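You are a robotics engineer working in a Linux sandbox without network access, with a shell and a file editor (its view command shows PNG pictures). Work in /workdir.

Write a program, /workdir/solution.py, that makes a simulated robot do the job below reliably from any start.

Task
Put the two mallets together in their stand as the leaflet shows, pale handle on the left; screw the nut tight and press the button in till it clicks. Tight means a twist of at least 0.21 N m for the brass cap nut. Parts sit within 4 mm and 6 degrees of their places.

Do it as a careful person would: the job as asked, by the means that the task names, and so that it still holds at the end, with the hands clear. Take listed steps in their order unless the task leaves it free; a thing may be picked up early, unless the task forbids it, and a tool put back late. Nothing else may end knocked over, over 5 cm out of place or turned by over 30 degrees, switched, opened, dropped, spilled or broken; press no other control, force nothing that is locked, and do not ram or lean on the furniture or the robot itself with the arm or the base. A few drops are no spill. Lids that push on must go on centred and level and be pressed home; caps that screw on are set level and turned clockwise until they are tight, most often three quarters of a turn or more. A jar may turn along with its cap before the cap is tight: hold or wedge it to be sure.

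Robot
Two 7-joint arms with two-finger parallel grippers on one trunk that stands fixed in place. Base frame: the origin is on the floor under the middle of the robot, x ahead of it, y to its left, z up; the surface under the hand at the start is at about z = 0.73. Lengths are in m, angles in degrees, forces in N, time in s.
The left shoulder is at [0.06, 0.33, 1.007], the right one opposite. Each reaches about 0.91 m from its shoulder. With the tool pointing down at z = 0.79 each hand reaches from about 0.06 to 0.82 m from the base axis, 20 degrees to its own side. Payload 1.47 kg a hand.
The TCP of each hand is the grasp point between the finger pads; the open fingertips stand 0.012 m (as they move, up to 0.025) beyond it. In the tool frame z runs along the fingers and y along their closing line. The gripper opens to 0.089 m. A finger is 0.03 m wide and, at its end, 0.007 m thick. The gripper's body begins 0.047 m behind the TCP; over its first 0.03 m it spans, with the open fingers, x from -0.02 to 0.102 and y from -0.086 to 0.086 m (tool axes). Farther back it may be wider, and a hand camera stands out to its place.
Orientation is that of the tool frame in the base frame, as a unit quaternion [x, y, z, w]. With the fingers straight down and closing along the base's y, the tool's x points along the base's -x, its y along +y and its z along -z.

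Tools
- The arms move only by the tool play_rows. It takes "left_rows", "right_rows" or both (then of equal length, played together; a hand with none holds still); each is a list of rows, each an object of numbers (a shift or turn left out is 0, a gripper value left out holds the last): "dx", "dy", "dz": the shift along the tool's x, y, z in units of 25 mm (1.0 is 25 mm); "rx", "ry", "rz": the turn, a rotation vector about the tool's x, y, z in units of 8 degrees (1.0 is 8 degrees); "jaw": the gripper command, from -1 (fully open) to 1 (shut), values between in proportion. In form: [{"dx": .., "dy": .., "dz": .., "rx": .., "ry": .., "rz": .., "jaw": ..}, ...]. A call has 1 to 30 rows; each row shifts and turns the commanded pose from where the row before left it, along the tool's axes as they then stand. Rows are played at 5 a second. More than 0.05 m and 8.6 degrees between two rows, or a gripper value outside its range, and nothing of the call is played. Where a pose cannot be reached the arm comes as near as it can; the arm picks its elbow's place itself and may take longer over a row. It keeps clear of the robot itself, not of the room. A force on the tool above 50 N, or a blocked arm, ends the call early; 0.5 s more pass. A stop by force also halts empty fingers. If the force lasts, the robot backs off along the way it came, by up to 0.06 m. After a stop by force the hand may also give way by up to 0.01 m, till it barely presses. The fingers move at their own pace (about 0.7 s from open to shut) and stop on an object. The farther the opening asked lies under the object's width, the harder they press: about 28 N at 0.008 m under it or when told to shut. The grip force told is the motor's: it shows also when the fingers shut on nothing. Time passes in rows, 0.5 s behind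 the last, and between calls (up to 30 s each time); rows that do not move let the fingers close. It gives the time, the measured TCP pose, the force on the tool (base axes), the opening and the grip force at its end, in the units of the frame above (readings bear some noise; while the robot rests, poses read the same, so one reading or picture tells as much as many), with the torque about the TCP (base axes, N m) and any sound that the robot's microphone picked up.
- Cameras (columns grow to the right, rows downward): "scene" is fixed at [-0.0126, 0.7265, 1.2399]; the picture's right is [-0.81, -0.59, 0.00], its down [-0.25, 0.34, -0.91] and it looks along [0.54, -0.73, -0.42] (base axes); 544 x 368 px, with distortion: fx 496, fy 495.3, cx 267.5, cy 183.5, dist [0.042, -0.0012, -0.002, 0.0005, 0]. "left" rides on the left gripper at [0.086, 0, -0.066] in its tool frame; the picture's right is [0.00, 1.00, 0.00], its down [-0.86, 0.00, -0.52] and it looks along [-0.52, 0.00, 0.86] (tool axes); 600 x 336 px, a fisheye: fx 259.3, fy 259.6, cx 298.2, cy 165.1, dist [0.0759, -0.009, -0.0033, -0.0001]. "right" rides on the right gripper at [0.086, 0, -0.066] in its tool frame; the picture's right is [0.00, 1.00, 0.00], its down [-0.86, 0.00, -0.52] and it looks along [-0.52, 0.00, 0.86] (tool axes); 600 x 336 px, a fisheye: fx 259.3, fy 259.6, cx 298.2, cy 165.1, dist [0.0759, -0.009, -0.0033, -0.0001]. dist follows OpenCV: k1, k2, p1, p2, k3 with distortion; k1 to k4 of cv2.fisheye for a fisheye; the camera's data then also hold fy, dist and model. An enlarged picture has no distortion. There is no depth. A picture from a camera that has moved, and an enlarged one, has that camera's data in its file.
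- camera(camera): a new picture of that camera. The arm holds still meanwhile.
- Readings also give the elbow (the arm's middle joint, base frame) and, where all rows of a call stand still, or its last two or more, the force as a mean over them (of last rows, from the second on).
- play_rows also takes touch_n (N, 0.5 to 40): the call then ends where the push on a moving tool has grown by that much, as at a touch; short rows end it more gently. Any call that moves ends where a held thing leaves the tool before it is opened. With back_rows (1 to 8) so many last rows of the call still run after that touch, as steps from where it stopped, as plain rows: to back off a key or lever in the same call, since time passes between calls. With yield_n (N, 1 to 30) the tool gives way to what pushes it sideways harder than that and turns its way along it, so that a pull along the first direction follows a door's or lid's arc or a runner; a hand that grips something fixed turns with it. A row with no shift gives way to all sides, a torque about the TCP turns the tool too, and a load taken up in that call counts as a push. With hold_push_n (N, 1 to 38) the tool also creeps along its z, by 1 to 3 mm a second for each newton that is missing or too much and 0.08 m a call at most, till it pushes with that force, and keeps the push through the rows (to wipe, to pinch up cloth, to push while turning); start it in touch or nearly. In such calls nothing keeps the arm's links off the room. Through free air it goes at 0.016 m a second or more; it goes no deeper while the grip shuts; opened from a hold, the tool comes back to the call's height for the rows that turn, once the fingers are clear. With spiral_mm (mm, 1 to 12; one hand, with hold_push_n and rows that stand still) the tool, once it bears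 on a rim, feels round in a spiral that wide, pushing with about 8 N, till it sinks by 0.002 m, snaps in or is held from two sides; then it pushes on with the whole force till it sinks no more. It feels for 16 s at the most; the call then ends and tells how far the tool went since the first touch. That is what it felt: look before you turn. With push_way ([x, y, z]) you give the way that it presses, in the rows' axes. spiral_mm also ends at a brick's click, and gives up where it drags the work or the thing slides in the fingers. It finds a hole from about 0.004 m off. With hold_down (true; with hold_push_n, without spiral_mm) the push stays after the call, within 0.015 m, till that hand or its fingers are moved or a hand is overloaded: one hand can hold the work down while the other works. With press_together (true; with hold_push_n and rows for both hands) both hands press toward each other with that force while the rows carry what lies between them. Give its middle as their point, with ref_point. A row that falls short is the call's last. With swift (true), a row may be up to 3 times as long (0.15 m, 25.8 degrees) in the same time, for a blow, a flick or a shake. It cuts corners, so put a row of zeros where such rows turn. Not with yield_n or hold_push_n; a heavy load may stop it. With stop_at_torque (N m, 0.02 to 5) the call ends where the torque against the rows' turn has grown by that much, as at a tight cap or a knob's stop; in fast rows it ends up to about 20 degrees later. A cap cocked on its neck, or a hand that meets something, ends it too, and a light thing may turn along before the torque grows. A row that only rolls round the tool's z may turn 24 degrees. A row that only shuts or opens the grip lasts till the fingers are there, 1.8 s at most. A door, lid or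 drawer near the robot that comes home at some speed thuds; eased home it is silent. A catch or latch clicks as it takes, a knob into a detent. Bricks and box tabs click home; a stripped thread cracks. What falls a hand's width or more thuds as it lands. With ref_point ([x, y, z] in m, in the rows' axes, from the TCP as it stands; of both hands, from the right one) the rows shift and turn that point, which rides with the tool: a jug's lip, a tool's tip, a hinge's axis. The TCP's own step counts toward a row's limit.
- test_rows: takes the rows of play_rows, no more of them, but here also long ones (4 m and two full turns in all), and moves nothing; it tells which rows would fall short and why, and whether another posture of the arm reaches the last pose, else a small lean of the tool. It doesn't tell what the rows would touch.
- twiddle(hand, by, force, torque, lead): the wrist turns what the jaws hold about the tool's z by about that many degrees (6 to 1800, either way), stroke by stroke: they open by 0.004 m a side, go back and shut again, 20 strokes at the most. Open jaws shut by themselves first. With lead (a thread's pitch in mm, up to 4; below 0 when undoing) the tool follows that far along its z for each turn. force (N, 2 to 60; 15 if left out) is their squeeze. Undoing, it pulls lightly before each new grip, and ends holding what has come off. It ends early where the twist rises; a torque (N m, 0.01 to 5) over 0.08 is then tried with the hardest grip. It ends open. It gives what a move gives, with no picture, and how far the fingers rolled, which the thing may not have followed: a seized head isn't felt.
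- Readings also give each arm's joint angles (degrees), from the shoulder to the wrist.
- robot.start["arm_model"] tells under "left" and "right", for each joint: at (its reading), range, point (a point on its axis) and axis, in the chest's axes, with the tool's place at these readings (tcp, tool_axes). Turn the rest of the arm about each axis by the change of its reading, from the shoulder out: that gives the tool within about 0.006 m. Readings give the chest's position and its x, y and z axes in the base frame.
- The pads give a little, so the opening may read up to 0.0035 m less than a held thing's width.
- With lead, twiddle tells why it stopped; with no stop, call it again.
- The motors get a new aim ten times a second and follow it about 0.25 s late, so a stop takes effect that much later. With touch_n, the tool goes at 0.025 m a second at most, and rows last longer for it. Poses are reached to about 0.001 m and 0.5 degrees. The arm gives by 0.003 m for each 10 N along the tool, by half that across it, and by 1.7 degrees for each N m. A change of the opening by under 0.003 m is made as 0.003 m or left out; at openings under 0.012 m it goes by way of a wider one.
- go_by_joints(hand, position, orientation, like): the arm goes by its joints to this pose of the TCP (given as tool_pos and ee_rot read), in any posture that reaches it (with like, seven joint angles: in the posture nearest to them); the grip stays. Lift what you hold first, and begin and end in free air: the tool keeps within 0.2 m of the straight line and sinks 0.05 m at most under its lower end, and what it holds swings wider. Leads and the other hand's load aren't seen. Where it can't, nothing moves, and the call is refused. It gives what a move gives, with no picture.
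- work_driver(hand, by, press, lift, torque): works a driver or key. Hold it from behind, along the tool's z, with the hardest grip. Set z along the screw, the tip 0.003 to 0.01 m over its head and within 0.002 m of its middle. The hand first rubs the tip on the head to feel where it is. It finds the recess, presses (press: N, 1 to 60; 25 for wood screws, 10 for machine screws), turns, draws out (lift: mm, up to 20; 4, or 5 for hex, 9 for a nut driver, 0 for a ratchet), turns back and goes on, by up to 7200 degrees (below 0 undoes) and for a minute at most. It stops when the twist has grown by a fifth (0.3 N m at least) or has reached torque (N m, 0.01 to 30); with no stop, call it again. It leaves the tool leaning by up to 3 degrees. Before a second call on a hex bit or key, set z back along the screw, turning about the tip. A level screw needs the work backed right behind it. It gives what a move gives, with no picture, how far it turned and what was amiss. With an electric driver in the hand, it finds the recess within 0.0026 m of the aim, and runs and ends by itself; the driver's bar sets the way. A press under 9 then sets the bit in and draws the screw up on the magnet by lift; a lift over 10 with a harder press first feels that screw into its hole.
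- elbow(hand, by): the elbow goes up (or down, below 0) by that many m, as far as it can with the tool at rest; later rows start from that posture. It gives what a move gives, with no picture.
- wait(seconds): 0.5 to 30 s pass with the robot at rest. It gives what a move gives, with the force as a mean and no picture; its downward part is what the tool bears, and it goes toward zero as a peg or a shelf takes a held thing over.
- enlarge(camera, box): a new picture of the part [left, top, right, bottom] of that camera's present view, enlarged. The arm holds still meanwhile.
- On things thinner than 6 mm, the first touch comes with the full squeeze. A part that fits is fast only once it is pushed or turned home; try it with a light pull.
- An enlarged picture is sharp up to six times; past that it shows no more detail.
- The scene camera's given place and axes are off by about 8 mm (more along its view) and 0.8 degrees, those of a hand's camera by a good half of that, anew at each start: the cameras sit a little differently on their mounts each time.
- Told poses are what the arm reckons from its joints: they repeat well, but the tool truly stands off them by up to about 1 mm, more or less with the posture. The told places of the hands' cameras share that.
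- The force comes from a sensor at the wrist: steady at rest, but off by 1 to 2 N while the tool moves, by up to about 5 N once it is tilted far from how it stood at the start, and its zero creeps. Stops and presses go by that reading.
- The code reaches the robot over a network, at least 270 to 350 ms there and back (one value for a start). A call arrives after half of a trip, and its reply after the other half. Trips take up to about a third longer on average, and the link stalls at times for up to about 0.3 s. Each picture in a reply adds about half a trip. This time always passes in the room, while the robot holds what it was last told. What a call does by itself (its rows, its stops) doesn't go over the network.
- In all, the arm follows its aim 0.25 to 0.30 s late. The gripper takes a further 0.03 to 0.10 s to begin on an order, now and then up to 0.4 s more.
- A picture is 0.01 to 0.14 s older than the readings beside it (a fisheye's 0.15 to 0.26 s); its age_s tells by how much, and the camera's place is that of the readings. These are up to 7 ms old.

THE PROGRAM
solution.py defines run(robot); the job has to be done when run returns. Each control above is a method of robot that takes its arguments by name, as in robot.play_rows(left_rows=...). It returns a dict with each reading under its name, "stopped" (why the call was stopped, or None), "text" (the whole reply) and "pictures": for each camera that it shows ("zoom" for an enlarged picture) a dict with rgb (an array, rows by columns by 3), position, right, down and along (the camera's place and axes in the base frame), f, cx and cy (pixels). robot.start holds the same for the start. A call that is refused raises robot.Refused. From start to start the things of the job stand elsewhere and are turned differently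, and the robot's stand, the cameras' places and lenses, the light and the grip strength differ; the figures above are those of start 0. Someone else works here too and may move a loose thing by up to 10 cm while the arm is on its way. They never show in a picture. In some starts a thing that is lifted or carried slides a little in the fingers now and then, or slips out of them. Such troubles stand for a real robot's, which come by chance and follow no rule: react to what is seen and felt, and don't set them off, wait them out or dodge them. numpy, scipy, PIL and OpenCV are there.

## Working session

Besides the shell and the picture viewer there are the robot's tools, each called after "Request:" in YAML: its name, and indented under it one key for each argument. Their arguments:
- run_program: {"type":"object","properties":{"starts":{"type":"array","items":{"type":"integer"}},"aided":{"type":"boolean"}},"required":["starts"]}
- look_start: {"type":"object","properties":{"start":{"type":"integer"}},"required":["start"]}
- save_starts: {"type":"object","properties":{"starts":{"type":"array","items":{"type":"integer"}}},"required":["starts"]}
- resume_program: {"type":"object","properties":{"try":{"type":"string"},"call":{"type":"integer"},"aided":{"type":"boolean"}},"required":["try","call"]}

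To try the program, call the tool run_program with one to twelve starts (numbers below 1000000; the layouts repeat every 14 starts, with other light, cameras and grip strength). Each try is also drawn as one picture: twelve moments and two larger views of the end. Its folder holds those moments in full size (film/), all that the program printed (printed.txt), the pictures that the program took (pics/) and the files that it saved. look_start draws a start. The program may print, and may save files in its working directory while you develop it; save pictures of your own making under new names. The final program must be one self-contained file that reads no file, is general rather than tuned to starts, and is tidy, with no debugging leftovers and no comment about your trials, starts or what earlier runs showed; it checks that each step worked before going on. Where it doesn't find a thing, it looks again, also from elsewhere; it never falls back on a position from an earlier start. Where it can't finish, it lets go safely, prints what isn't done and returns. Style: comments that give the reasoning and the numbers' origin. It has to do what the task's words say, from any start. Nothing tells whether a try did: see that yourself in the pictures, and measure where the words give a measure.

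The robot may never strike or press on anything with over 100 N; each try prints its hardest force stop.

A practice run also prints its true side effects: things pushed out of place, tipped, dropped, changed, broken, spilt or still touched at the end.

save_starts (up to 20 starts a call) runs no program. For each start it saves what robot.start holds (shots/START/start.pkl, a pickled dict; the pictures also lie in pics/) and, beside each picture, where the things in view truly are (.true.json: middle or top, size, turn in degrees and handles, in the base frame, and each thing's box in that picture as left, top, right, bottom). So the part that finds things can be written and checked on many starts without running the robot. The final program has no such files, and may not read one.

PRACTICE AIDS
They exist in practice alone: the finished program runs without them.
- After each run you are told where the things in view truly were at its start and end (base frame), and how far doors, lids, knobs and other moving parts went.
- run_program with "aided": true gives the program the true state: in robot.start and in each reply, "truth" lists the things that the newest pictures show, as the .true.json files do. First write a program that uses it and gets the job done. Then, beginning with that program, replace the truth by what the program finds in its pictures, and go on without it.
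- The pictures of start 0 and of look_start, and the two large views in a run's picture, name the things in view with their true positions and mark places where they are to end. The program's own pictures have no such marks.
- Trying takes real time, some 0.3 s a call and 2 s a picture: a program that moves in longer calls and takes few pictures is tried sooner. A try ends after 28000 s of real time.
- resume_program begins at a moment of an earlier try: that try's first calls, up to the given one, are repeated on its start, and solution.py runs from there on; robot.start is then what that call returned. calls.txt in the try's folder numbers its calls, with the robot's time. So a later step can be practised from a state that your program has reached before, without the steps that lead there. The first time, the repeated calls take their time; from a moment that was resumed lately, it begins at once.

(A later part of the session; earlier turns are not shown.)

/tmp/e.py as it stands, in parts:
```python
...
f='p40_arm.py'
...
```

View /workdir/runs/048_start194/film.png

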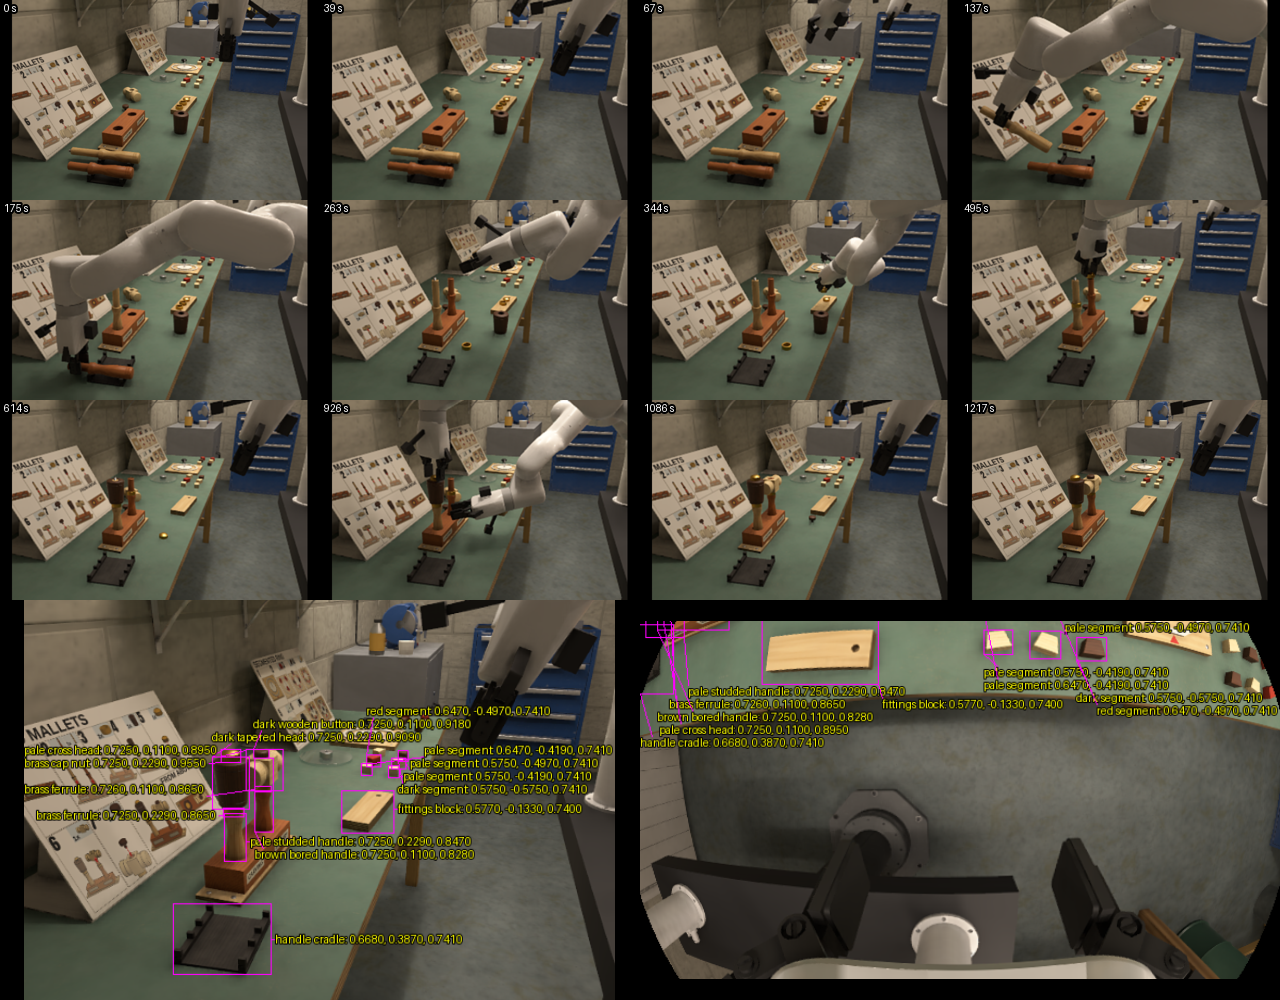

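```bash
cd /workdir; cat dev/p70_job.py
```

```text
# ---------------------------------------------------------------------------
# The job
# ---------------------------------------------------------------------------
# A step of the leaflet: the part, the handle that it belongs to, and three heights over that handle's butt (mm):
# of the part's foot when it is home, when it first meets the handle, and when the fingers let go of it.
Step = namedtuple("Step", "part handle home meets let_go")

TIGHT = 0.3             # N m: the 0.21 asked for, and a margin for the wrist's reading
LEAD = 1.25             # mm a turn: the M8 thread of the stud
TRIES = 12              # setbacks in any one step before the job is given up


class NotFound(Setback):
    """A part is nowhere to be seen."""


class Job:
    def __init__(self, robot):
        self.bench = bench = Bench()
        readings = dict(robot.start)
        self.left, self.right = self.arms = [Arm(robot, side, readings, bench) for side in ("left", "right")]
        self.left.other, self.right.other = self.right, self.left
        pale, brown = bench.pale, bench.brown
        # The leaflet's order. The nut rests 2 mm deep on the stud until it is turned; the button is let go with
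        # its peg 6 mm in, as the fingers would meet the cross head, and is pressed home from there.
        self.steps = [Step(pale, pale, 0, 42, 0), Step(brown, brown, 0, 42, 0),
                      Step(bench.ferrules[0], pale, 120, 208, 120), Step(bench.ferrules[1], brown, 120, 180, 120),
                      Step(bench.head, pale, 134, 208, 134), Step(bench.nut, pale, 209, 218, 216),
                      Step(bench.cross, brown, 134, 180, 134), Step(bench.button, brown, 167, 180, 174)]
        self.mounted, self.done = set(), set()      # the parts that are in the stand, and those that are home too
        self.leans = {pale: np.eye(4), brown: np.eye(4)}    # how each handle has moved from standing straight
        self.calibrated, self.clicked, self.stocks = False, False, 0

    # --- where things belong
    def straight(self, handle, height=0):
        """The pose of a part with its foot that high (mm) on a handle that stands straight in its hole.

        The pale handle's hole is the left one, toward +y; the cross head lies along the stand."""
        side = 1 if handle is self.bench.pale else -1
        return self.bench.stand.pose @ shift([0, side * HOLE_SPACING / 2, HOLE_FLOOR + height * MM]) @ turn(Z, 90)

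    def stack(self, handle):
        """The steps whose parts are mounted: the handle's own, and those of what is on it."""
        return [step for step in self.steps if step.handle is handle and step.part in self.mounted]

    def to_do(self):
        return [step for step in self.steps if step.part not in self.done]

    def on_axis(self, step, height):
        return self.leans[step.handle] @ self.straight(step.handle, height)

    def askew(self, step):
        """The turn (degrees) of the cross head out of the stand's line, if it is over 4 of the 6 allowed; else 0."""
        yaw = wrap(heading(step.part.pose[:3, 0]) - heading(self.straight(step.handle)[:3, 0]), 180)
        return yaw if step.part is self.bench.cross and abs(yaw) > 4 else 0

    def is_home(self, step):
        return abs((inv(self.on_axis(step, step.home)) @ step.part.pose)[2, 3]) < 2.5 * MM and not self.askew(step)

    def seat(self, step):
        part, bench = step.part, self.bench
        tip = apply(self.on_axis(step, 0), step.handle.shape.hull[:, 2].max() * Z)
        # On the pale handle a bore has to be lifted over the stud too, which stands 10 mm above the tenon.
        rise = (step.meets - step.let_go + 10 * (step.meets == 208)) * MM
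        return Seat(part, self.on_axis(step, step.let_go), rise, None if part is step.handle else tip,
                    7 * MM if part is bench.button else None, tip[2], exact=True, coaxial=part is bench.nut)

    # --- looking
    def survey(self):
        """Find the stand and the leaflet, and calibrate each hand's camera on the stand."""
        bench, views = self.bench, []
        self.right.rest()
        for x, y in ((0.62, 0.12), (0.57, 0.3), (0.62, -0.1), (0.72, 0.1)):
            views.append(overlook(self.left, np.array([x, y, TABLE])))
            bench.find(bench.stand, views, np.arange(-30, 31, 6))
            bench.find_leaflet(views)
            if bench.stand.pose is not None and bench.leaflet.pose is not None:
                break
        else:
            raise Setback("the stand or its leaflet was not seen")
        bench.middle[0] = bench.stand.middle[0]
        # With the leaflet known, all else is lower than 0.1 m.
        bench.set_clutter(np.full(bench.bare.shape, 0.1))
        poses = []
        for arm in self.arms:
            arm.other.rest()
            views = [overlook(arm, bench.stand.middle), *circle_stand(arm, bench)]
            poses.append(bench.calibrate(arm.camera, views))
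        bench.stand.pose = blend(*poses, 0.5)
        bench.stand.pose[2, 3] = TABLE
        self.calibrated = True

    def take_stock(self):
        """Look over the whole table, find every loose thing afresh, and map what else is there."""
        bench, views = self.bench, []
        loose = [part for part in bench.parts if part not in self.mounted]
        # At first all parts are laid out the usual way up; one that was lost sight of since may lie anyhow.
        fallen = [part for part in loose if part.pose is None and self.stocks]
        # Each time from 25 mm further round, so that nothing stays hidden behind a finger or a handle.
        foot = bench.stand.pose[:3, 3] + apply(turn(Z, 135 * self.stocks), 25 * MM * X) * bool(self.stocks)
        self.stocks += 1
        # The second round is only for parts that the first did not show.
        for points in ([(-0.1, -0.45), (-0.12, -0.15), (0.06, -0.2), (0.04, 0.05), (-0.1, 0.28)],
                       [(-0.16, 0.05), (0.1, 0.3), (0.15, -0.05), (0.05, -0.45), (-0.16, -0.3)]):
            for point in foot + np.pad(points, ((0, 0), (0, 1))):
                arm = self.left if point[1] > 0 else self.right
                arm.other.rest()
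                arm.grip(FULL_GAP)
                with contextlib.suppress(Setback):
                    views.append(overlook(arm, point))
            bench.find_parts(loose, views, fallen)
            missing = [part for part in loose if part.pose is None]
            if not missing:
                break
            fallen += missing
        bench.find_leaflet(views)
        bench.map_clutter(views)

    def measure_stack(self, arm, handle):
        """See how a handle leans in its hole, and how high its uppermost part sits. Returns whether that part shows."""
        steps = self.stack(handle)
        # The nut and the button can stand anywhere between two heights, so they say nothing about the handle.
        last, firm = steps[-1], [s for s in steps if s.let_go == s.home]
        tip = apply(handle.pose, handle.shape.hull[:, 2].max() * Z) + 28 * MM * np.vstack([np.eye(3), -np.eye(3)])
        view = arm.photo(np.vstack([tip, *(s.part.points() for s in (firm[-1], last) if s.part is not handle)]))
        others = self.bench.known([s.part for s in firm]) + ([Placed(arm.load.shape, arm.pose @ arm.load_pose)] if arm.load else [])
        straight = [Placed(s.part.shape, self.straight(handle, s.home)) for s in firm]

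        def lean(v):
            return about(self.straight(handle, 20)[:3, 3], nudge(v))

        # The hole leaves the handle 1.5 degrees of play each way. The shifts take up the camera's own error,
        # which the load shares; more than 4 mm of it is a mismatch.
        crossed = any(s.part is self.bench.cross for s in firm)
        starts = [(0, 0, 0, a, b, 0) for a in (0, -1.1, 1.1) for b in (0, -1.1, 1.1)]
        starts += [(0, 0, 0, 0, 0, yaw) for yaw in range(-88, 90, 8) if crossed and not arm.load]
        fits = [fit([view], straight, lean, (0.7, 0.7, 0.5, 1, 1, 3 if crossed else 0.01), 2 * MM, others, s) for s in starts]
        v, support = max(fits, key=lambda f: f[1].sum() + f[1][-1] - np.maximum(np.abs(f[0][:3]) - 4, 0).sum())
        placed = [Placed(t.shape, lean(v) @ t.pose) for t in straight]
        if last not in firm:
            others = [t for t in others if t is not last.part]
            home = Placed(last.part.shape, lean(v) @ self.straight(handle, last.home))
            (up,), edges = max((fit([view], [home], lambda u: shift(u[0] * MM * home.pose[:3, 2]), [3], 1.5 * MM, others + placed, [u])
                                for u in range(0, last.let_go - last.home + 2, 2)), key=lambda f: f[1][0])
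            placed, support = [*placed, Placed(home.shape, home.pose @ shift(up * MM * Z))], [*support, *edges]
        marks = [mark(view.colour_share(t, others + [o for o in placed if o is not t]), edges) for t, edges in zip(placed, support)]
        # A load may hide all but the handle's tip, and then that is all that matters. The nut and the button
        # may have toppled where they stood, so that a good deal of their colour is there all the same.
        if (max(marks) if arm.load else marks[-1]) < (SHOWS if last in firm else SURE):
            return False
        self.leans[handle] = lean(v)
        for step, t in zip(steps, placed):
            step.part.pose = t.pose
        return True

    def inspect(self):
        """Look at the stand from the front, and count as mounted, or as home, only what shows so."""
        # The part that went astray may have dropped into its place.
        for step in self.to_do()[:1]:
            if step.part.pose is None:
                self.mount(step, step.home)
        if not self.mounted:
            return
        arm, point = self.left, self.bench.stand.pose[:3, 3] + 0.17 * Z
        options = list(itertools.product((0.26, 0.3, 0.34), range(-45, 31, 15), (55, 45, 35)))
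        # Each time from another side, so that one misleading glint or shadow does not settle the matter.
        side = (-15, 0, -30, 15)[self.stocks % 4]
        arm.other.rest()
        arm.grip(FULL_GAP)
        arm.go_to_one_of([arm.viewpoint(point, distance, bearing, tilt, 0) for distance, bearing, tilt in options],
                         np.array([10 * distance + abs(bearing - side) / 30 - tilt / 15 for distance, bearing, tilt in options]))
        for handle in (self.bench.pale, self.bench.brown):
            for step in self.stack(handle)[::-1]:
                if self.measure_stack(arm, handle):
                    self.done -= {s.part for s in self.stack(handle) if not self.is_home(s)}
                    break
                self.unmount(step)

    def mount(self, step, height):
        step.part.pose = self.on_axis(step, height)
        self.mounted.add(step.part)

    def unmount(self, step):
        step.part.pose, self.leans[step.handle] = None, np.eye(4)
        self.mounted.discard(step.part)
        self.done.discard(step.part)

    def measure_load(self, arm):
        """See how the part lies in the fingers: it can have slid along the pads, or swung between them.
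        Returns whether it lies about as was thought."""
        part, tool = arm.load, arm.pose
        pose, pivot = tool @ arm.load_pose, (fingertip(part.width) - 8 * MM) * Z
        view = arm.photo(apply(pose, part.shape.hull * 1.3 - 0.3 * part.shape.middle))

        def move(v):
            return tool @ about(pivot, nudge(v)) @ inv(tool)

        fits = []
        for far, swing in ((0, 0), (4, 7), (9, 16)):
            starts = {(x, 0, z, 0, ry, 0) for x in (-far, 0, far) for z in (-far, 0, far) for ry in (-swing, 0, swing)}
            fits += [fit([view], [Placed(part.shape, pose)], move, (3, 1, 3, 0.3, 4, 0.3), 2.5 * MM, self.mounted, s) for s in starts]
            v, support = max(fits, key=lambda f: f[1][0])
            # With most of its edges in place, no other pose can match better.
            if support[0] > 0.7:
                break
        if mark(view.colour_share(Placed(part.shape, move(v) @ pose), self.mounted), support[0]) < SHOWS:
            raise Setback(f"the {part.name} cannot be made out in the fingers")
        arm.load_pose = inv(tool) @ move(v) @ pose
        return norm(v[:3]) < 5 and norm(v[3:]) < 5

    # --- taking and putting
    def holds(self, arm):
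        """The pads give by up to 3.5 mm; any other opening means that the part is gone, or is held askew."""
        return -6 * MM < arm.gap - arm.load.width < 3 * MM

    def check_hold(self, arm):
        if not self.holds(arm):
            raise Setback(f"the fingers are {arm.gap / MM:.0f} mm apart on the {arm.load.name}")

    def reach_for(self, part, plan):
        """Bring the open fingers round the part. Returns the pose over it from which they came down."""
        arm = plan.arm
        arm.other.rest()
        arm.grip(part.width + OPENING)
        arm.travel(plan.way[0], plan.posture)
        # Someone may have moved it meanwhile, so look again from close by.
        view = arm.photo(apply(part.pose, part.shape.hull * 1.5 - 0.5 * part.shape.middle))
        earlier, part.pose = part.pose, self.bench.confirm(part, view)
        if part.pose is None:
            raise Setback(f"the {part.name} is not where it was seen")
        way = part.pose @ inv(earlier) @ plan.way
        arm.slide(way[0])
        if arm.feel(way[-1], touch_n=5) and arm.pose[2, 3] > way[-1][2, 3] + 1.5 * MM:
            raise Setback(f"the fingers met something on their way to the {part.name}")
        arm.settle(way[-1], np.zeros(3))
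        return way[0]

    def take(self, part, plan):
        part.tried.append(plan.grasp)
        arm, above = plan.arm, self.reach_for(part, plan)
        arm.grip(0)
        arm.load, arm.load_pose, arm.origin, part.pose = part, inv(plan.grasp), part.pose, None
        if not self.holds(arm):
            gap = arm.gap
            self.let_go(arm, above[2, 3] - arm.pose[2, 3])
            raise Setback(f"the fingers shut to {gap / MM:.0f} mm on the {part.name}")
        arm.slide(above)
        self.check_hold(arm)

    def let_go(self, arm, rise):
        part, arm.load = arm.load, None
        arm.grip(max(part.width, arm.gap) + OPENING)
        arm.rise(rise)

    def present(self, arm, seat):
        """Carry the load to the seat and measure it in the fingers. Returns the pose that it is to get."""
        for _ in range(3):
            grasp = inv(arm.load_pose)
            ways = seat.ways(grasp)
            detour = np.array([norm(rotvec(inv(arm.pose) @ way[0])) for way in ways])
            cost, i, posture = best_placing(arm, seat, grasp, np.minimum(detour / 60, 0.5), arm.other.q)
            if not np.isfinite(cost):
                raise Setback(f"there is no way to place the {arm.load.name} as it lies in the fingers")
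            arm.travel(ways[i, 0], posture)
            self.check_hold(arm)
            if self.measure_load(arm):
                break
        return seat.goals[i]

    def lower(self, arm, goal, start, beyond):
        """Hold the load `start` over the goal, then feel down, to `beyond` it. Returns how far short it stops."""
< truncated lines 274-347 >
...self.bench.button
        # A part that has slid on by 40 mm drops the rest of the way, and a button that has missed its bore
        # stands 6 mm too high. The nut has only its first thread to go onto.
        play = 2.5 * MM if nut else 4 * MM
        # A picture tells distance worst, and would err in the same way again: later tries aim nearer and farther.
        for farther in (0, 1.2 * MM, -1.2 * MM, 0):
            seat = self.seat(step)
            goal = self.present(arm, seat)
            if part is not step.handle:
                # If the load hides the handle after all, the lean that was last seen has to do.
                self.measure_stack(arm, step.handle)
                goal = self.on_axis(step, step.let_go) @ inv(seat.pose) @ goal
            sight = unit((goal[:3, 3] - apply(goal @ inv(arm.load_pose), EYE)) * [1, 1, 0])
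            short = self.lower(arm, shift(farther * sight) @ goal, depth + 4 * MM, 7 * MM)
            if not nut and (-5 * MM if button else 1.5 * MM) < short < depth + 3 * MM:
                # It binds, or rests on a chamfer; the button meets a springy first catch, which gives at about 8 N.
                # Push it on, giving way to the sides, then take the push off: it would throw a part that is let go.
                heard = arm.press(14 if button else 8, 20, yield_n=2).get("heard")
                self.clicked = button and bool(heard)
                arm.press(2, 10)
                self.check_hold(arm)
            if button:
                # A peg that has met the rim gives way in the fingers, and then seems to be in.
                with contextlib.suppress(Setback):
                    self.measure_load(arm)
            if np.isfinite(short):
                short = (arm.pose @ arm.load_pose)[2, 3] - goal[2, 3]
            if -5 * MM < short < play:
                return
            arm.slide(shift((seat.rise + HOVER - max(short, -6 * MM)) * goal[:3, 2]) @ arm.pose)
            self.check_hold(arm)
        raise Setback(f"the {part.name} does not go into its place")

    def leave(self, arm, step):
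        """Let go of the part, and see that it stays on its handle."""
        arm.load = None
        self.mount(step, step.let_go)
        arm.grip(step.part.width + OPENING)
        arm.rise(lift_over(arm.pose, self.seat(step).top + 25 * MM))
        if not self.measure_stack(arm, step.handle):
            raise Setback(f"the {step.part.name} does not show in its place")

    def straighten(self, step):
        """Turn the cross head on its handle until it lies along the stand."""
        part = step.part

        def way_on(plan):
            turns = [about(part.middle, turn(Z, -share * self.askew(step))) for share in np.linspace(0, 1, 6)]
            return np.array([[T @ plan.way[-1] for T in turns] + [turns[-1] @ pose for pose in plan.way[-2::-1]]])

        plan = next((plan for plan in takings(self.arms, part.pose, self.seat(step))
                     if np.isfinite(best_way(plan.arm, way_on(plan), part.width + OPENING, ignore=[part])[0])), None)
        if plan is None:
            raise NoWay(f"no hand has room to turn the {part.name}")
        self.reach_for(part, plan)
        plan.arm.grip(0)
        plan.arm.slide(about(part.middle, turn(Z, -self.askew(step))) @ plan.arm.pose)
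        self.leave(plan.arm, step)

    def steady(self, arm, handle):
        """Take the handle by its waist, 88 mm over the butt: it would turn along with the nut."""
        waist = apply(handle.pose, 88 * MM * Z)
        options = list(itertools.product(range(-60, 61, 10), (77, 68, 85, 60), (0, 180)))
        ways = np.array([[shift(waist) @ leaning(arm.bearing(waist) + side, tilt) @ turn(Z, roll) @ shift(-back * MM * Z)
                          for back in (70, 50, 30, 10)] for side, tilt, roll in options])
        cost, i, posture = best_way(arm, ways, 50 * MM, np.array([abs(tilt - 77) / 20 for _, tilt, _ in options]), beside=arm.other.q)
        if not np.isfinite(cost):
            raise Setback(f"the {arm.side} hand cannot get at the {handle.name}")
        arm.grip(50 * MM)
        arm.travel(ways[i, 0], posture)
        arm.way_back = ways[i, 0]
        if arm.feel(ways[i, -1], touch_n=5):
            raise Setback(f"the fingers met something on their way to the {handle.name}")
        arm.settle(ways[i, -1], np.zeros(3))
        arm.grip(0)
        if not 20 * MM < arm.gap < 34 * MM:
            raise Setback(f"the {handle.name} is not between the fingers")

    def stop_steadying(self, arm):
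        if arm.way_back is not None:
            arm.grip(50 * MM)
            arm.slide(arm.way_back)
            arm.way_back = None

    def screw_nut(self, step, plan):
        """Set the nut on the stud, unless it is there already, and turn it until it is tight."""
        nut, arm = step.part, plan.arm
        if nut in self.mounted:
            self.reach_for(nut, plan)
            self.steady(arm.other, step.handle)
            # It may have jammed on its way, so ease it first.
            turns, foot = [-120, 480], nut.pose[:3, 3]
        else:
            self.take(nut, plan)
            self.present(arm, self.seat(step))
            self.steady(arm.other, step.handle)
            self.bring(arm, step)
            turns, foot = [360], (arm.pose @ arm.load_pose)[:3, 3]
            arm.load = None
            self.mount(step, step.let_go)
        # After a first turn the nut stays on by itself. The fingers then go down to just over the head, from
        # where they reach the nut on all of its seven turns.
        low = arm.pose[:3, 3] + self.on_axis(step, step.home)[:3, 3] - foot
        for by in turns + [900] * 4:
            why = arm.call("twiddle", hand=arm.side, by=by, force=15, torque=TIGHT, lead=np.sign(by) * LEAD)["stopped"]
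            if by > 0:
                if why:
                    break
                arm.slide(shift(low - arm.pose[:3, 3]) @ arm.pose)
        if "torque asked for" not in (why or ""):
            raise Setback(f"the nut did not get tight: {why or 'it turns on and on'}")
        self.stop_steadying(arm.other)
        self.leave(arm, step)

    def touch(self, part, spot, onward, ignore=()):
        """Set the shut fingertips down on a spot of the part's top, in a posture from which they can go on by
        the vector `onward`. Returns the arm, and the pose from which it came down."""
        options = list(itertools.product(EVERY_YAW, (0, 10, 20, 30, 45), (0, 90, -90)))
        tools = np.array([leaning(yaw, tilt) @ turn(Z, roll) for yaw, tilt, roll in options])
        # A leaning tool bears on the lower edge of its tips, which are 32 by 14 mm.
        bearing = np.c_[np.sign(np.round(tools[:, 2, :2], 3)) * (-13 * MM, -5 * MM), [fingertip(0)] * len(tools)]
        ways = np.array([[shift(spot + off) @ tool @ shift(-edge) for off in (30 * MM * Z, 6 * MM * Z, -6 * MM * Z, onward)]
                         for tool, edge in zip(tools, bearing)])
        # Their length helps with a part that rolls under them.
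        costs = np.array([tilt / 10 + abs(roll) / 45 for _, tilt, roll in options]) + 2 * np.abs(tools[:, :3, 1] @ unit(onward))
        (cost, i, posture), arm = min(((best_way(arm, ways, 0, costs, [part, *ignore]), arm) for arm in self.arms),
                                      key=lambda f: f[0][0] + 0.5 * f[1].at_rest())
        if not np.isfinite(cost):
            raise NoWay(f"no fingertips reach the {part.name}")
        arm.other.rest()
        arm.grip(0)
        arm.travel(ways[i, 0], posture)
        arm.settle(ways[i, 1], np.zeros(3))
        if not arm.feel(ways[i, 2], 1.5 * MM, touch_n=2.5):
            raise Setback(f"the fingertips did not meet the {part.name}")
        return arm, ways[i, 0]

    def draw_out(self, part):
        """Draw a part that the fingers cannot get round 30 mm toward open room, by its top."""
        points, steps = part.points(), np.array([turn(Z, yaw)[:3, 0] for yaw in EVERY_YAW[::2]]) * 30 * MM
        room = sum(self.bench.clearance(points + share * steps[:, None], [part]).min(1) for share in (0.3, 0.6, 1))
        spots = free_spots(self.bench, self.arms, part, 1) or [self.bench.middle]
        liking = room + 0.3 * steps @ unit((spots[0] - part.middle) * [1, 1, 0])
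        # A little chance keeps a pull that did not help from being made over and over.
        order = np.argsort(self.left.random.normal(-liking, 3 * MM))
        crown = points[points[:, 2] > points[:, 2].max() - 1.5 * MM]
        # If there is no room over its middle, there may be over its leading edge.
        for step, ahead in itertools.product(steps[order[:5]], (0, 0.8)):
            with contextlib.suppress(NoWay):
                arm, above = self.touch(part, crown.mean(0) + ahead * (crown[(crown @ step).argmax()] - crown.mean(0)), step)
                part.pose = None
                arm.feel(shift(step) @ arm.pose, 3 * MM, hold_push_n=4, push_way=arm.down())
                arm.rise(40 * MM)
                return arm.slide(shift(step + 10 * MM * Z) @ above)

    def press_button(self, step):
        """Press the button with the shut fingertips, harder and harder, until it clicks."""
        crown = apply(step.part.pose, step.part.shape.hull[:, 2].max() * Z)
        arm, above = self.touch(step.part, crown, -9 * MM * Z, [self.bench.cross, step.handle])
        self.clicked = any(arm.press(newtons, 10).get("heard") for newtons in (8, 15, 22, 30, 38))
        # The rows count from the commanded pose, which the pressing has left up to 30 mm too deep.
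        arm.rise(40 * MM)
        arm.slide(shift(10 * MM * Z) @ above)
        arm.grip(FULL_GAP)
        if not self.measure_stack(arm, step.handle) or not (self.clicked or self.is_home(step)):
            raise Setback("the button did not click home")

    def do(self, step):
        bench, part = self.bench, step.part
        if part.pose is None:
            raise NotFound(f"the {part.name} was not found")
        if part not in self.mounted or part is bench.nut:
            plan = self.prepare(step)
            if not np.isfinite(plan.cost):
                if part not in self.mounted:
                    self.draw_out(part)
                raise Setback(f"no arm could take the {part.name} as it lay")
            if part is bench.nut:
                self.screw_nut(step, plan)
            else:
                self.take(part, plan)
                self.bring(plan.arm, step)
                self.leave(plan.arm, step)
        if self.askew(step):
            self.straighten(step)
        # A button that goes easily has clicked home while it was still held.
        if part is bench.button and not (self.clicked and self.is_home(step)):
            self.press_button(step)
        if not self.is_home(step):
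            raise Setback(f"the {part.name} does not sit as it should")
        self.done.add(part)

    # --- after a setback
    def withdraw(self, arm):
        """Open fingers that have nothing to carry, and rise until hand and load are clear of everything."""
        if arm.load and not self.holds(arm):
            # Fingers that have lost their part on its way down a handle shut on that handle.
            on_handle = any(h.distance(apply(arm.pose, fingertip(arm.gap) * Z)) < 3 * MM for h in self.bench.cradles if h in self.mounted)
            if on_handle or arm.gap < 3 * MM:
                arm.load = None
        self.stop_steadying(arm)
        if not arm.load and arm.reading("gripper_force") > 5:
            arm.grip(arm.gap + 2 * OPENING)
        poses = np.array([shift(up * Z) @ arm.pose for up in np.arange(0, 0.16, 0.01)])
        clear = arm.hand_room(poses, arm.gap, arm.load_points(), 10 * MM) >= 0
        if not clear[0]:
            arm.slide(poses[clear.argmax() or -1])

    def put_back(self, arm):
        """Lay the load down by feel, as it may lie anyhow in the fingers: where it was taken, or on a free spot."""
        part, grasp = arm.load, inv(arm.load_pose)
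        spots = [shift(spot) @ turn(Z, yaw) @ resting(part.shape, lie) for lie in part.lies
                 for spot in free_spots(self.bench, self.arms, part) for yaw in range(0, 360, 90)]
        arm.other.rest()
        for place in [arm.origin] + spots:
            seat = Seat(part, shift(15 * MM * Z) @ place, rise=20 * MM)
            cost, i, posture = best_placing(arm, seat, grasp, beside=arm.other.q)
            if np.isfinite(cost):
                arm.travel(seat.ways(grasp)[i, 0], posture)
                return self.put_here(arm)
        raise Setback(f"there is no place to put the {part.name} down")

    def put_here(self, arm):
        height = arm.pose[2, 3]
        arm.feel(shift((TABLE - height) * Z) @ arm.pose, 3 * MM, touch_n=4)
        self.let_go(arm, height - arm.pose[2, 3])

    def free_hands(self):
        # Fingers that have just lost their part need a moment to shut.
        self.left.call("wait", seconds=1)
        for arm in self.arms:
            self.withdraw(arm)
        for arm in self.arms:
            if arm.load:
                self.put_back(arm)

    # --- the whole
    def attempt(self):
        """Go on from whatever state the bench is in, until the job is done or something goes wrong."""
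        if self.stocks:
            self.free_hands()
            self.inspect()
        elif not self.calibrated:
            self.survey()
        if any(step.part not in self.mounted for step in self.steps):
            self.take_stock()
        # A part that lies close to the stand may be out of reach once the handles stand: move it beforehand.
        for step in self.steps[4:] if not self.mounted else ():
            if step.part.pose is not None and step.part is not self.bench.nut:
                self.prepare(step, functools.partial(self.as_before, step))
        for step in self.to_do():
            self.do(step)
        self.inspect()
        if self.to_do():
            raise Setback(f"the {self.to_do()[0].part.name} did not stay in its place")

    def run(self):
        setbacks = Counter()
        while max(setbacks.values(), default=0) < TRIES:
            try:
                self.attempt()
                break
            except Setback as setback:
                print(f"Setback: {setback}.")
                # A search takes in the whole table, each time from other places; four of them are enough.
                setbacks[len(self.done)] += 3 if isinstance(setback, NotFound) else 1
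        with contextlib.suppress(Setback):
            self.free_hands()
        for arm in self.arms:
            with contextlib.suppress(Setback):
                if arm.load:
                    self.put_here(arm)
                arm.rest()
        missing = [step.part.name for step in self.to_do()]
        print(f"Not done: {', '.join(missing)}." if missing else "Both mallets stand assembled; the nut is tight, the button in.")


def run(robot):
    Job(robot).run()
```

```bash
cd /workdir; cmp solution.py runs/048_start205/solution.py && echo same_as_tried
n=$(wc -c < solution.py); cmp -n $n solution.py runs/047_start193/solution.py && echo "047 = same code + logging"
grep -nE "open\(|pickle|imread|imwrite|np\.load|np\.save|truth|import |print\(" solution.py
echo ---; grep -niE "#.*(start [0-9]|trial|earlier run|debug|todo|practice|tried|found that|showed)" solution.py
echo ---; for d in runs/047_start*; do echo "$d twist: $(grep -i 'twiddle' $d/log.txt | tail -1 | cut -c1-220)"; echo "   click: $(grep -ic 'click' $d/log.txt)"; done
```

```text
same_as_tried
047 = same code + logging
12:import contextlib
13:import functools
14:import itertools
15:from collections import Counter, namedtuple
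17:import cv2
18:import numpy as np
19:from scipy import ndimage
20:from scipy.optimize import least_squares
21:from scipy.sparse.csgraph import shortest_path
22:from scipy.spatial import cKDTree
23:from scipy.spatial.transform import Rotation
2130:                print(f"Setback: {setback}.")
2141:        print(f"Not done: {', '.join(missing)}." if missing else "Both mallets stand assembled; the nut is tight, the button in.")
---
886:        # Only the legs of the shortest way are tested, until one is found that is free all along.
1440:        # A grasp that has been tried twice already may be what keeps the part from its place.
---
runs/047_start182 twist: [223 684s cpu114]    twiddle left {'by': 900, 'force': 15, 'torque': 0.3, 'lead': np.float64(1.25)} [0.6247 0.1278 0.9746]  F [0.5, 0.6, -0.5] M [-0.1, 0.09, 0.0] gap 0.0444 0.0 the twist at the wrist rose to the torque 
   click: 0
runs/047_start183 twist: [194 579s cpu92]    twiddle left {'by': 900, 'force': 15, 'torque': 0.3, 'lead': np.float64(1.25)} [0.6244 0.135  0.9784]  F [-0.1, -0.4, 1.0] M [0.07, 0.0, 0.05] gap 0.0444 0.1 the twist at the wrist rose to the torque 
   click: 0
runs/047_start184 twist: [275 784s cpu136]    twiddle left {'by': 900, 'force': 15, 'torque': 0.3, 'lead': np.float64(1.25)} [0.6731 0.0774 0.9752]  F [-0.2, 0.0, 0.4] M [0.01, -0.02, -0.02] gap 0.0444 0.1 the twist at the wrist rose to the torq
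   click: 0
runs/047_start185 twist: 
   click: 0
runs/047_start186 twist: [335 977s cpu230]    twiddle left {'by': 900, 'force': 15, 'torque': 0.3, 'lead': np.float64(1.25)} [0.6237 0.1809 0.9745]  F [-0.1, 0.2, -0.2] M [-0.02, -0.01, -0.01] gap 0.0445 0.0 the twist at the wrist rose to the to
   click: 0
runs/047_start187 twist: [240 696s cpu119]    twiddle left {'by': 900, 'force': 15, 'torque': 0.3, 'lead': np.float64(1.25)} [0.6737 0.0816 0.9753]  F [-0.4, 0.5, -0.6] M [-0.08, -0.06, 0.01] gap 0.0444 0.0 the twist at the wrist rose to the tor
   click: 0
runs/047_start188 twist: [258 748s cpu118]    twiddle left {'by': 900, 'force': 15, 'torque': 0.3, 'lead': np.float64(1.25)} [0.6728 0.0812 0.9748]  F [-0.3, -0.1, 0.1] M [0.02, -0.05, 0.0] gap 0.0444 0.0 the twist at the wrist rose to the torqu
   click: 0
runs/047_start189 twist: [249 711s cpu130]    twiddle left {'by': 900, 'force': 15, 'torque': 0.3, 'lead': np.float64(1.25)} [0.6239 0.1296 0.9751]  F [0.4, -0.3, -0.1] M [0.05, 0.06, 0.01] gap 0.0443 0.1 the twist at the wrist rose to the torqu
   click: 0
runs/047_start190 twist: [235 688s cpu122]    twiddle left {'by': 900, 'force': 15, 'torque': 0.3, 'lead': np.float64(1.25)} [0.6746 0.2317 0.9753]  F [-0.3, -0.2, -0.2] M [0.03, -0.06, 0.01] gap 0.0444 0.0 the twist at the wrist rose to the tor
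   click: 0
runs/047_start191 twist: [230 638s cpu96]    twiddle left {'by': 900, 'force': 15, 'torque': 0.3, 'lead': np.float64(1.25)} [0.6255 0.0775 0.9742]  F [-0.5, 0.2, -0.1] M [-0.03, -0.07, 0.0] gap 0.0444 0.1 the twist at the wrist rose to the torqu
   click: 0
runs/047_start192 twist: [238 737s cpu129]    twiddle left {'by': 900, 'force': 15, 'torque': 0.3, 'lead': np.float64(1.25)} [0.5736 0.178  0.9749]  F [0.3, 0.9, -0.8] M [-0.12, 0.03, -0.01] gap 0.0445 0.1 the twist at the wrist rose to the torq
   click: 0
runs/047_start193 twist: [232 702s cpu120]    twiddle left {'by': 900, 'force': 15, 'torque': 0.3, 'lead': np.float64(1.25)} [0.6739 0.231  0.9742]  F [0.0, 0.1, -0.5] M [-0.05, -0.01, 0.02] gap 0.0445 0.1 the twist at the wrist rose to the torq
   click: 0
```

```bash
cd /workdir; python3 - <<'E'
from PIL import Image, ImageDraw
import glob
ims=[]
for d in sorted(glob.glob('runs/048_start*')):
    fs=sorted(glob.glob(d+'/film/*.png'))
    ims.append((d,fs))
print([f.split('/')[-1] for f in ims[0][1]])
W,H=420,284
sheet=Image.new('RGB',(W*4,H*3))
for i,(d,fs) in enumerate(ims):
    im=Image.open(d+'/film.png').convert('RGB').crop((972,400,1268,600)).resize((W,H),Image.LANCZOS)
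    ImageDraw.Draw(im).text((W-40,4),d[-3:],fill='yellow')
    sheet.paste(im,(W*(i%4),H*(i//4)))
sheet.save('/tmp/ends048.png')
E
```

```text
['00_0s.png', '01_39s.png', '02_67s.png', '03_137s.png', '04_175s.png', '05_263s.png', '06_344s.png', '07_495s.png', '08_614s.png', '09_926s.png', '10_1086s.png', '11_1217s.png']
```

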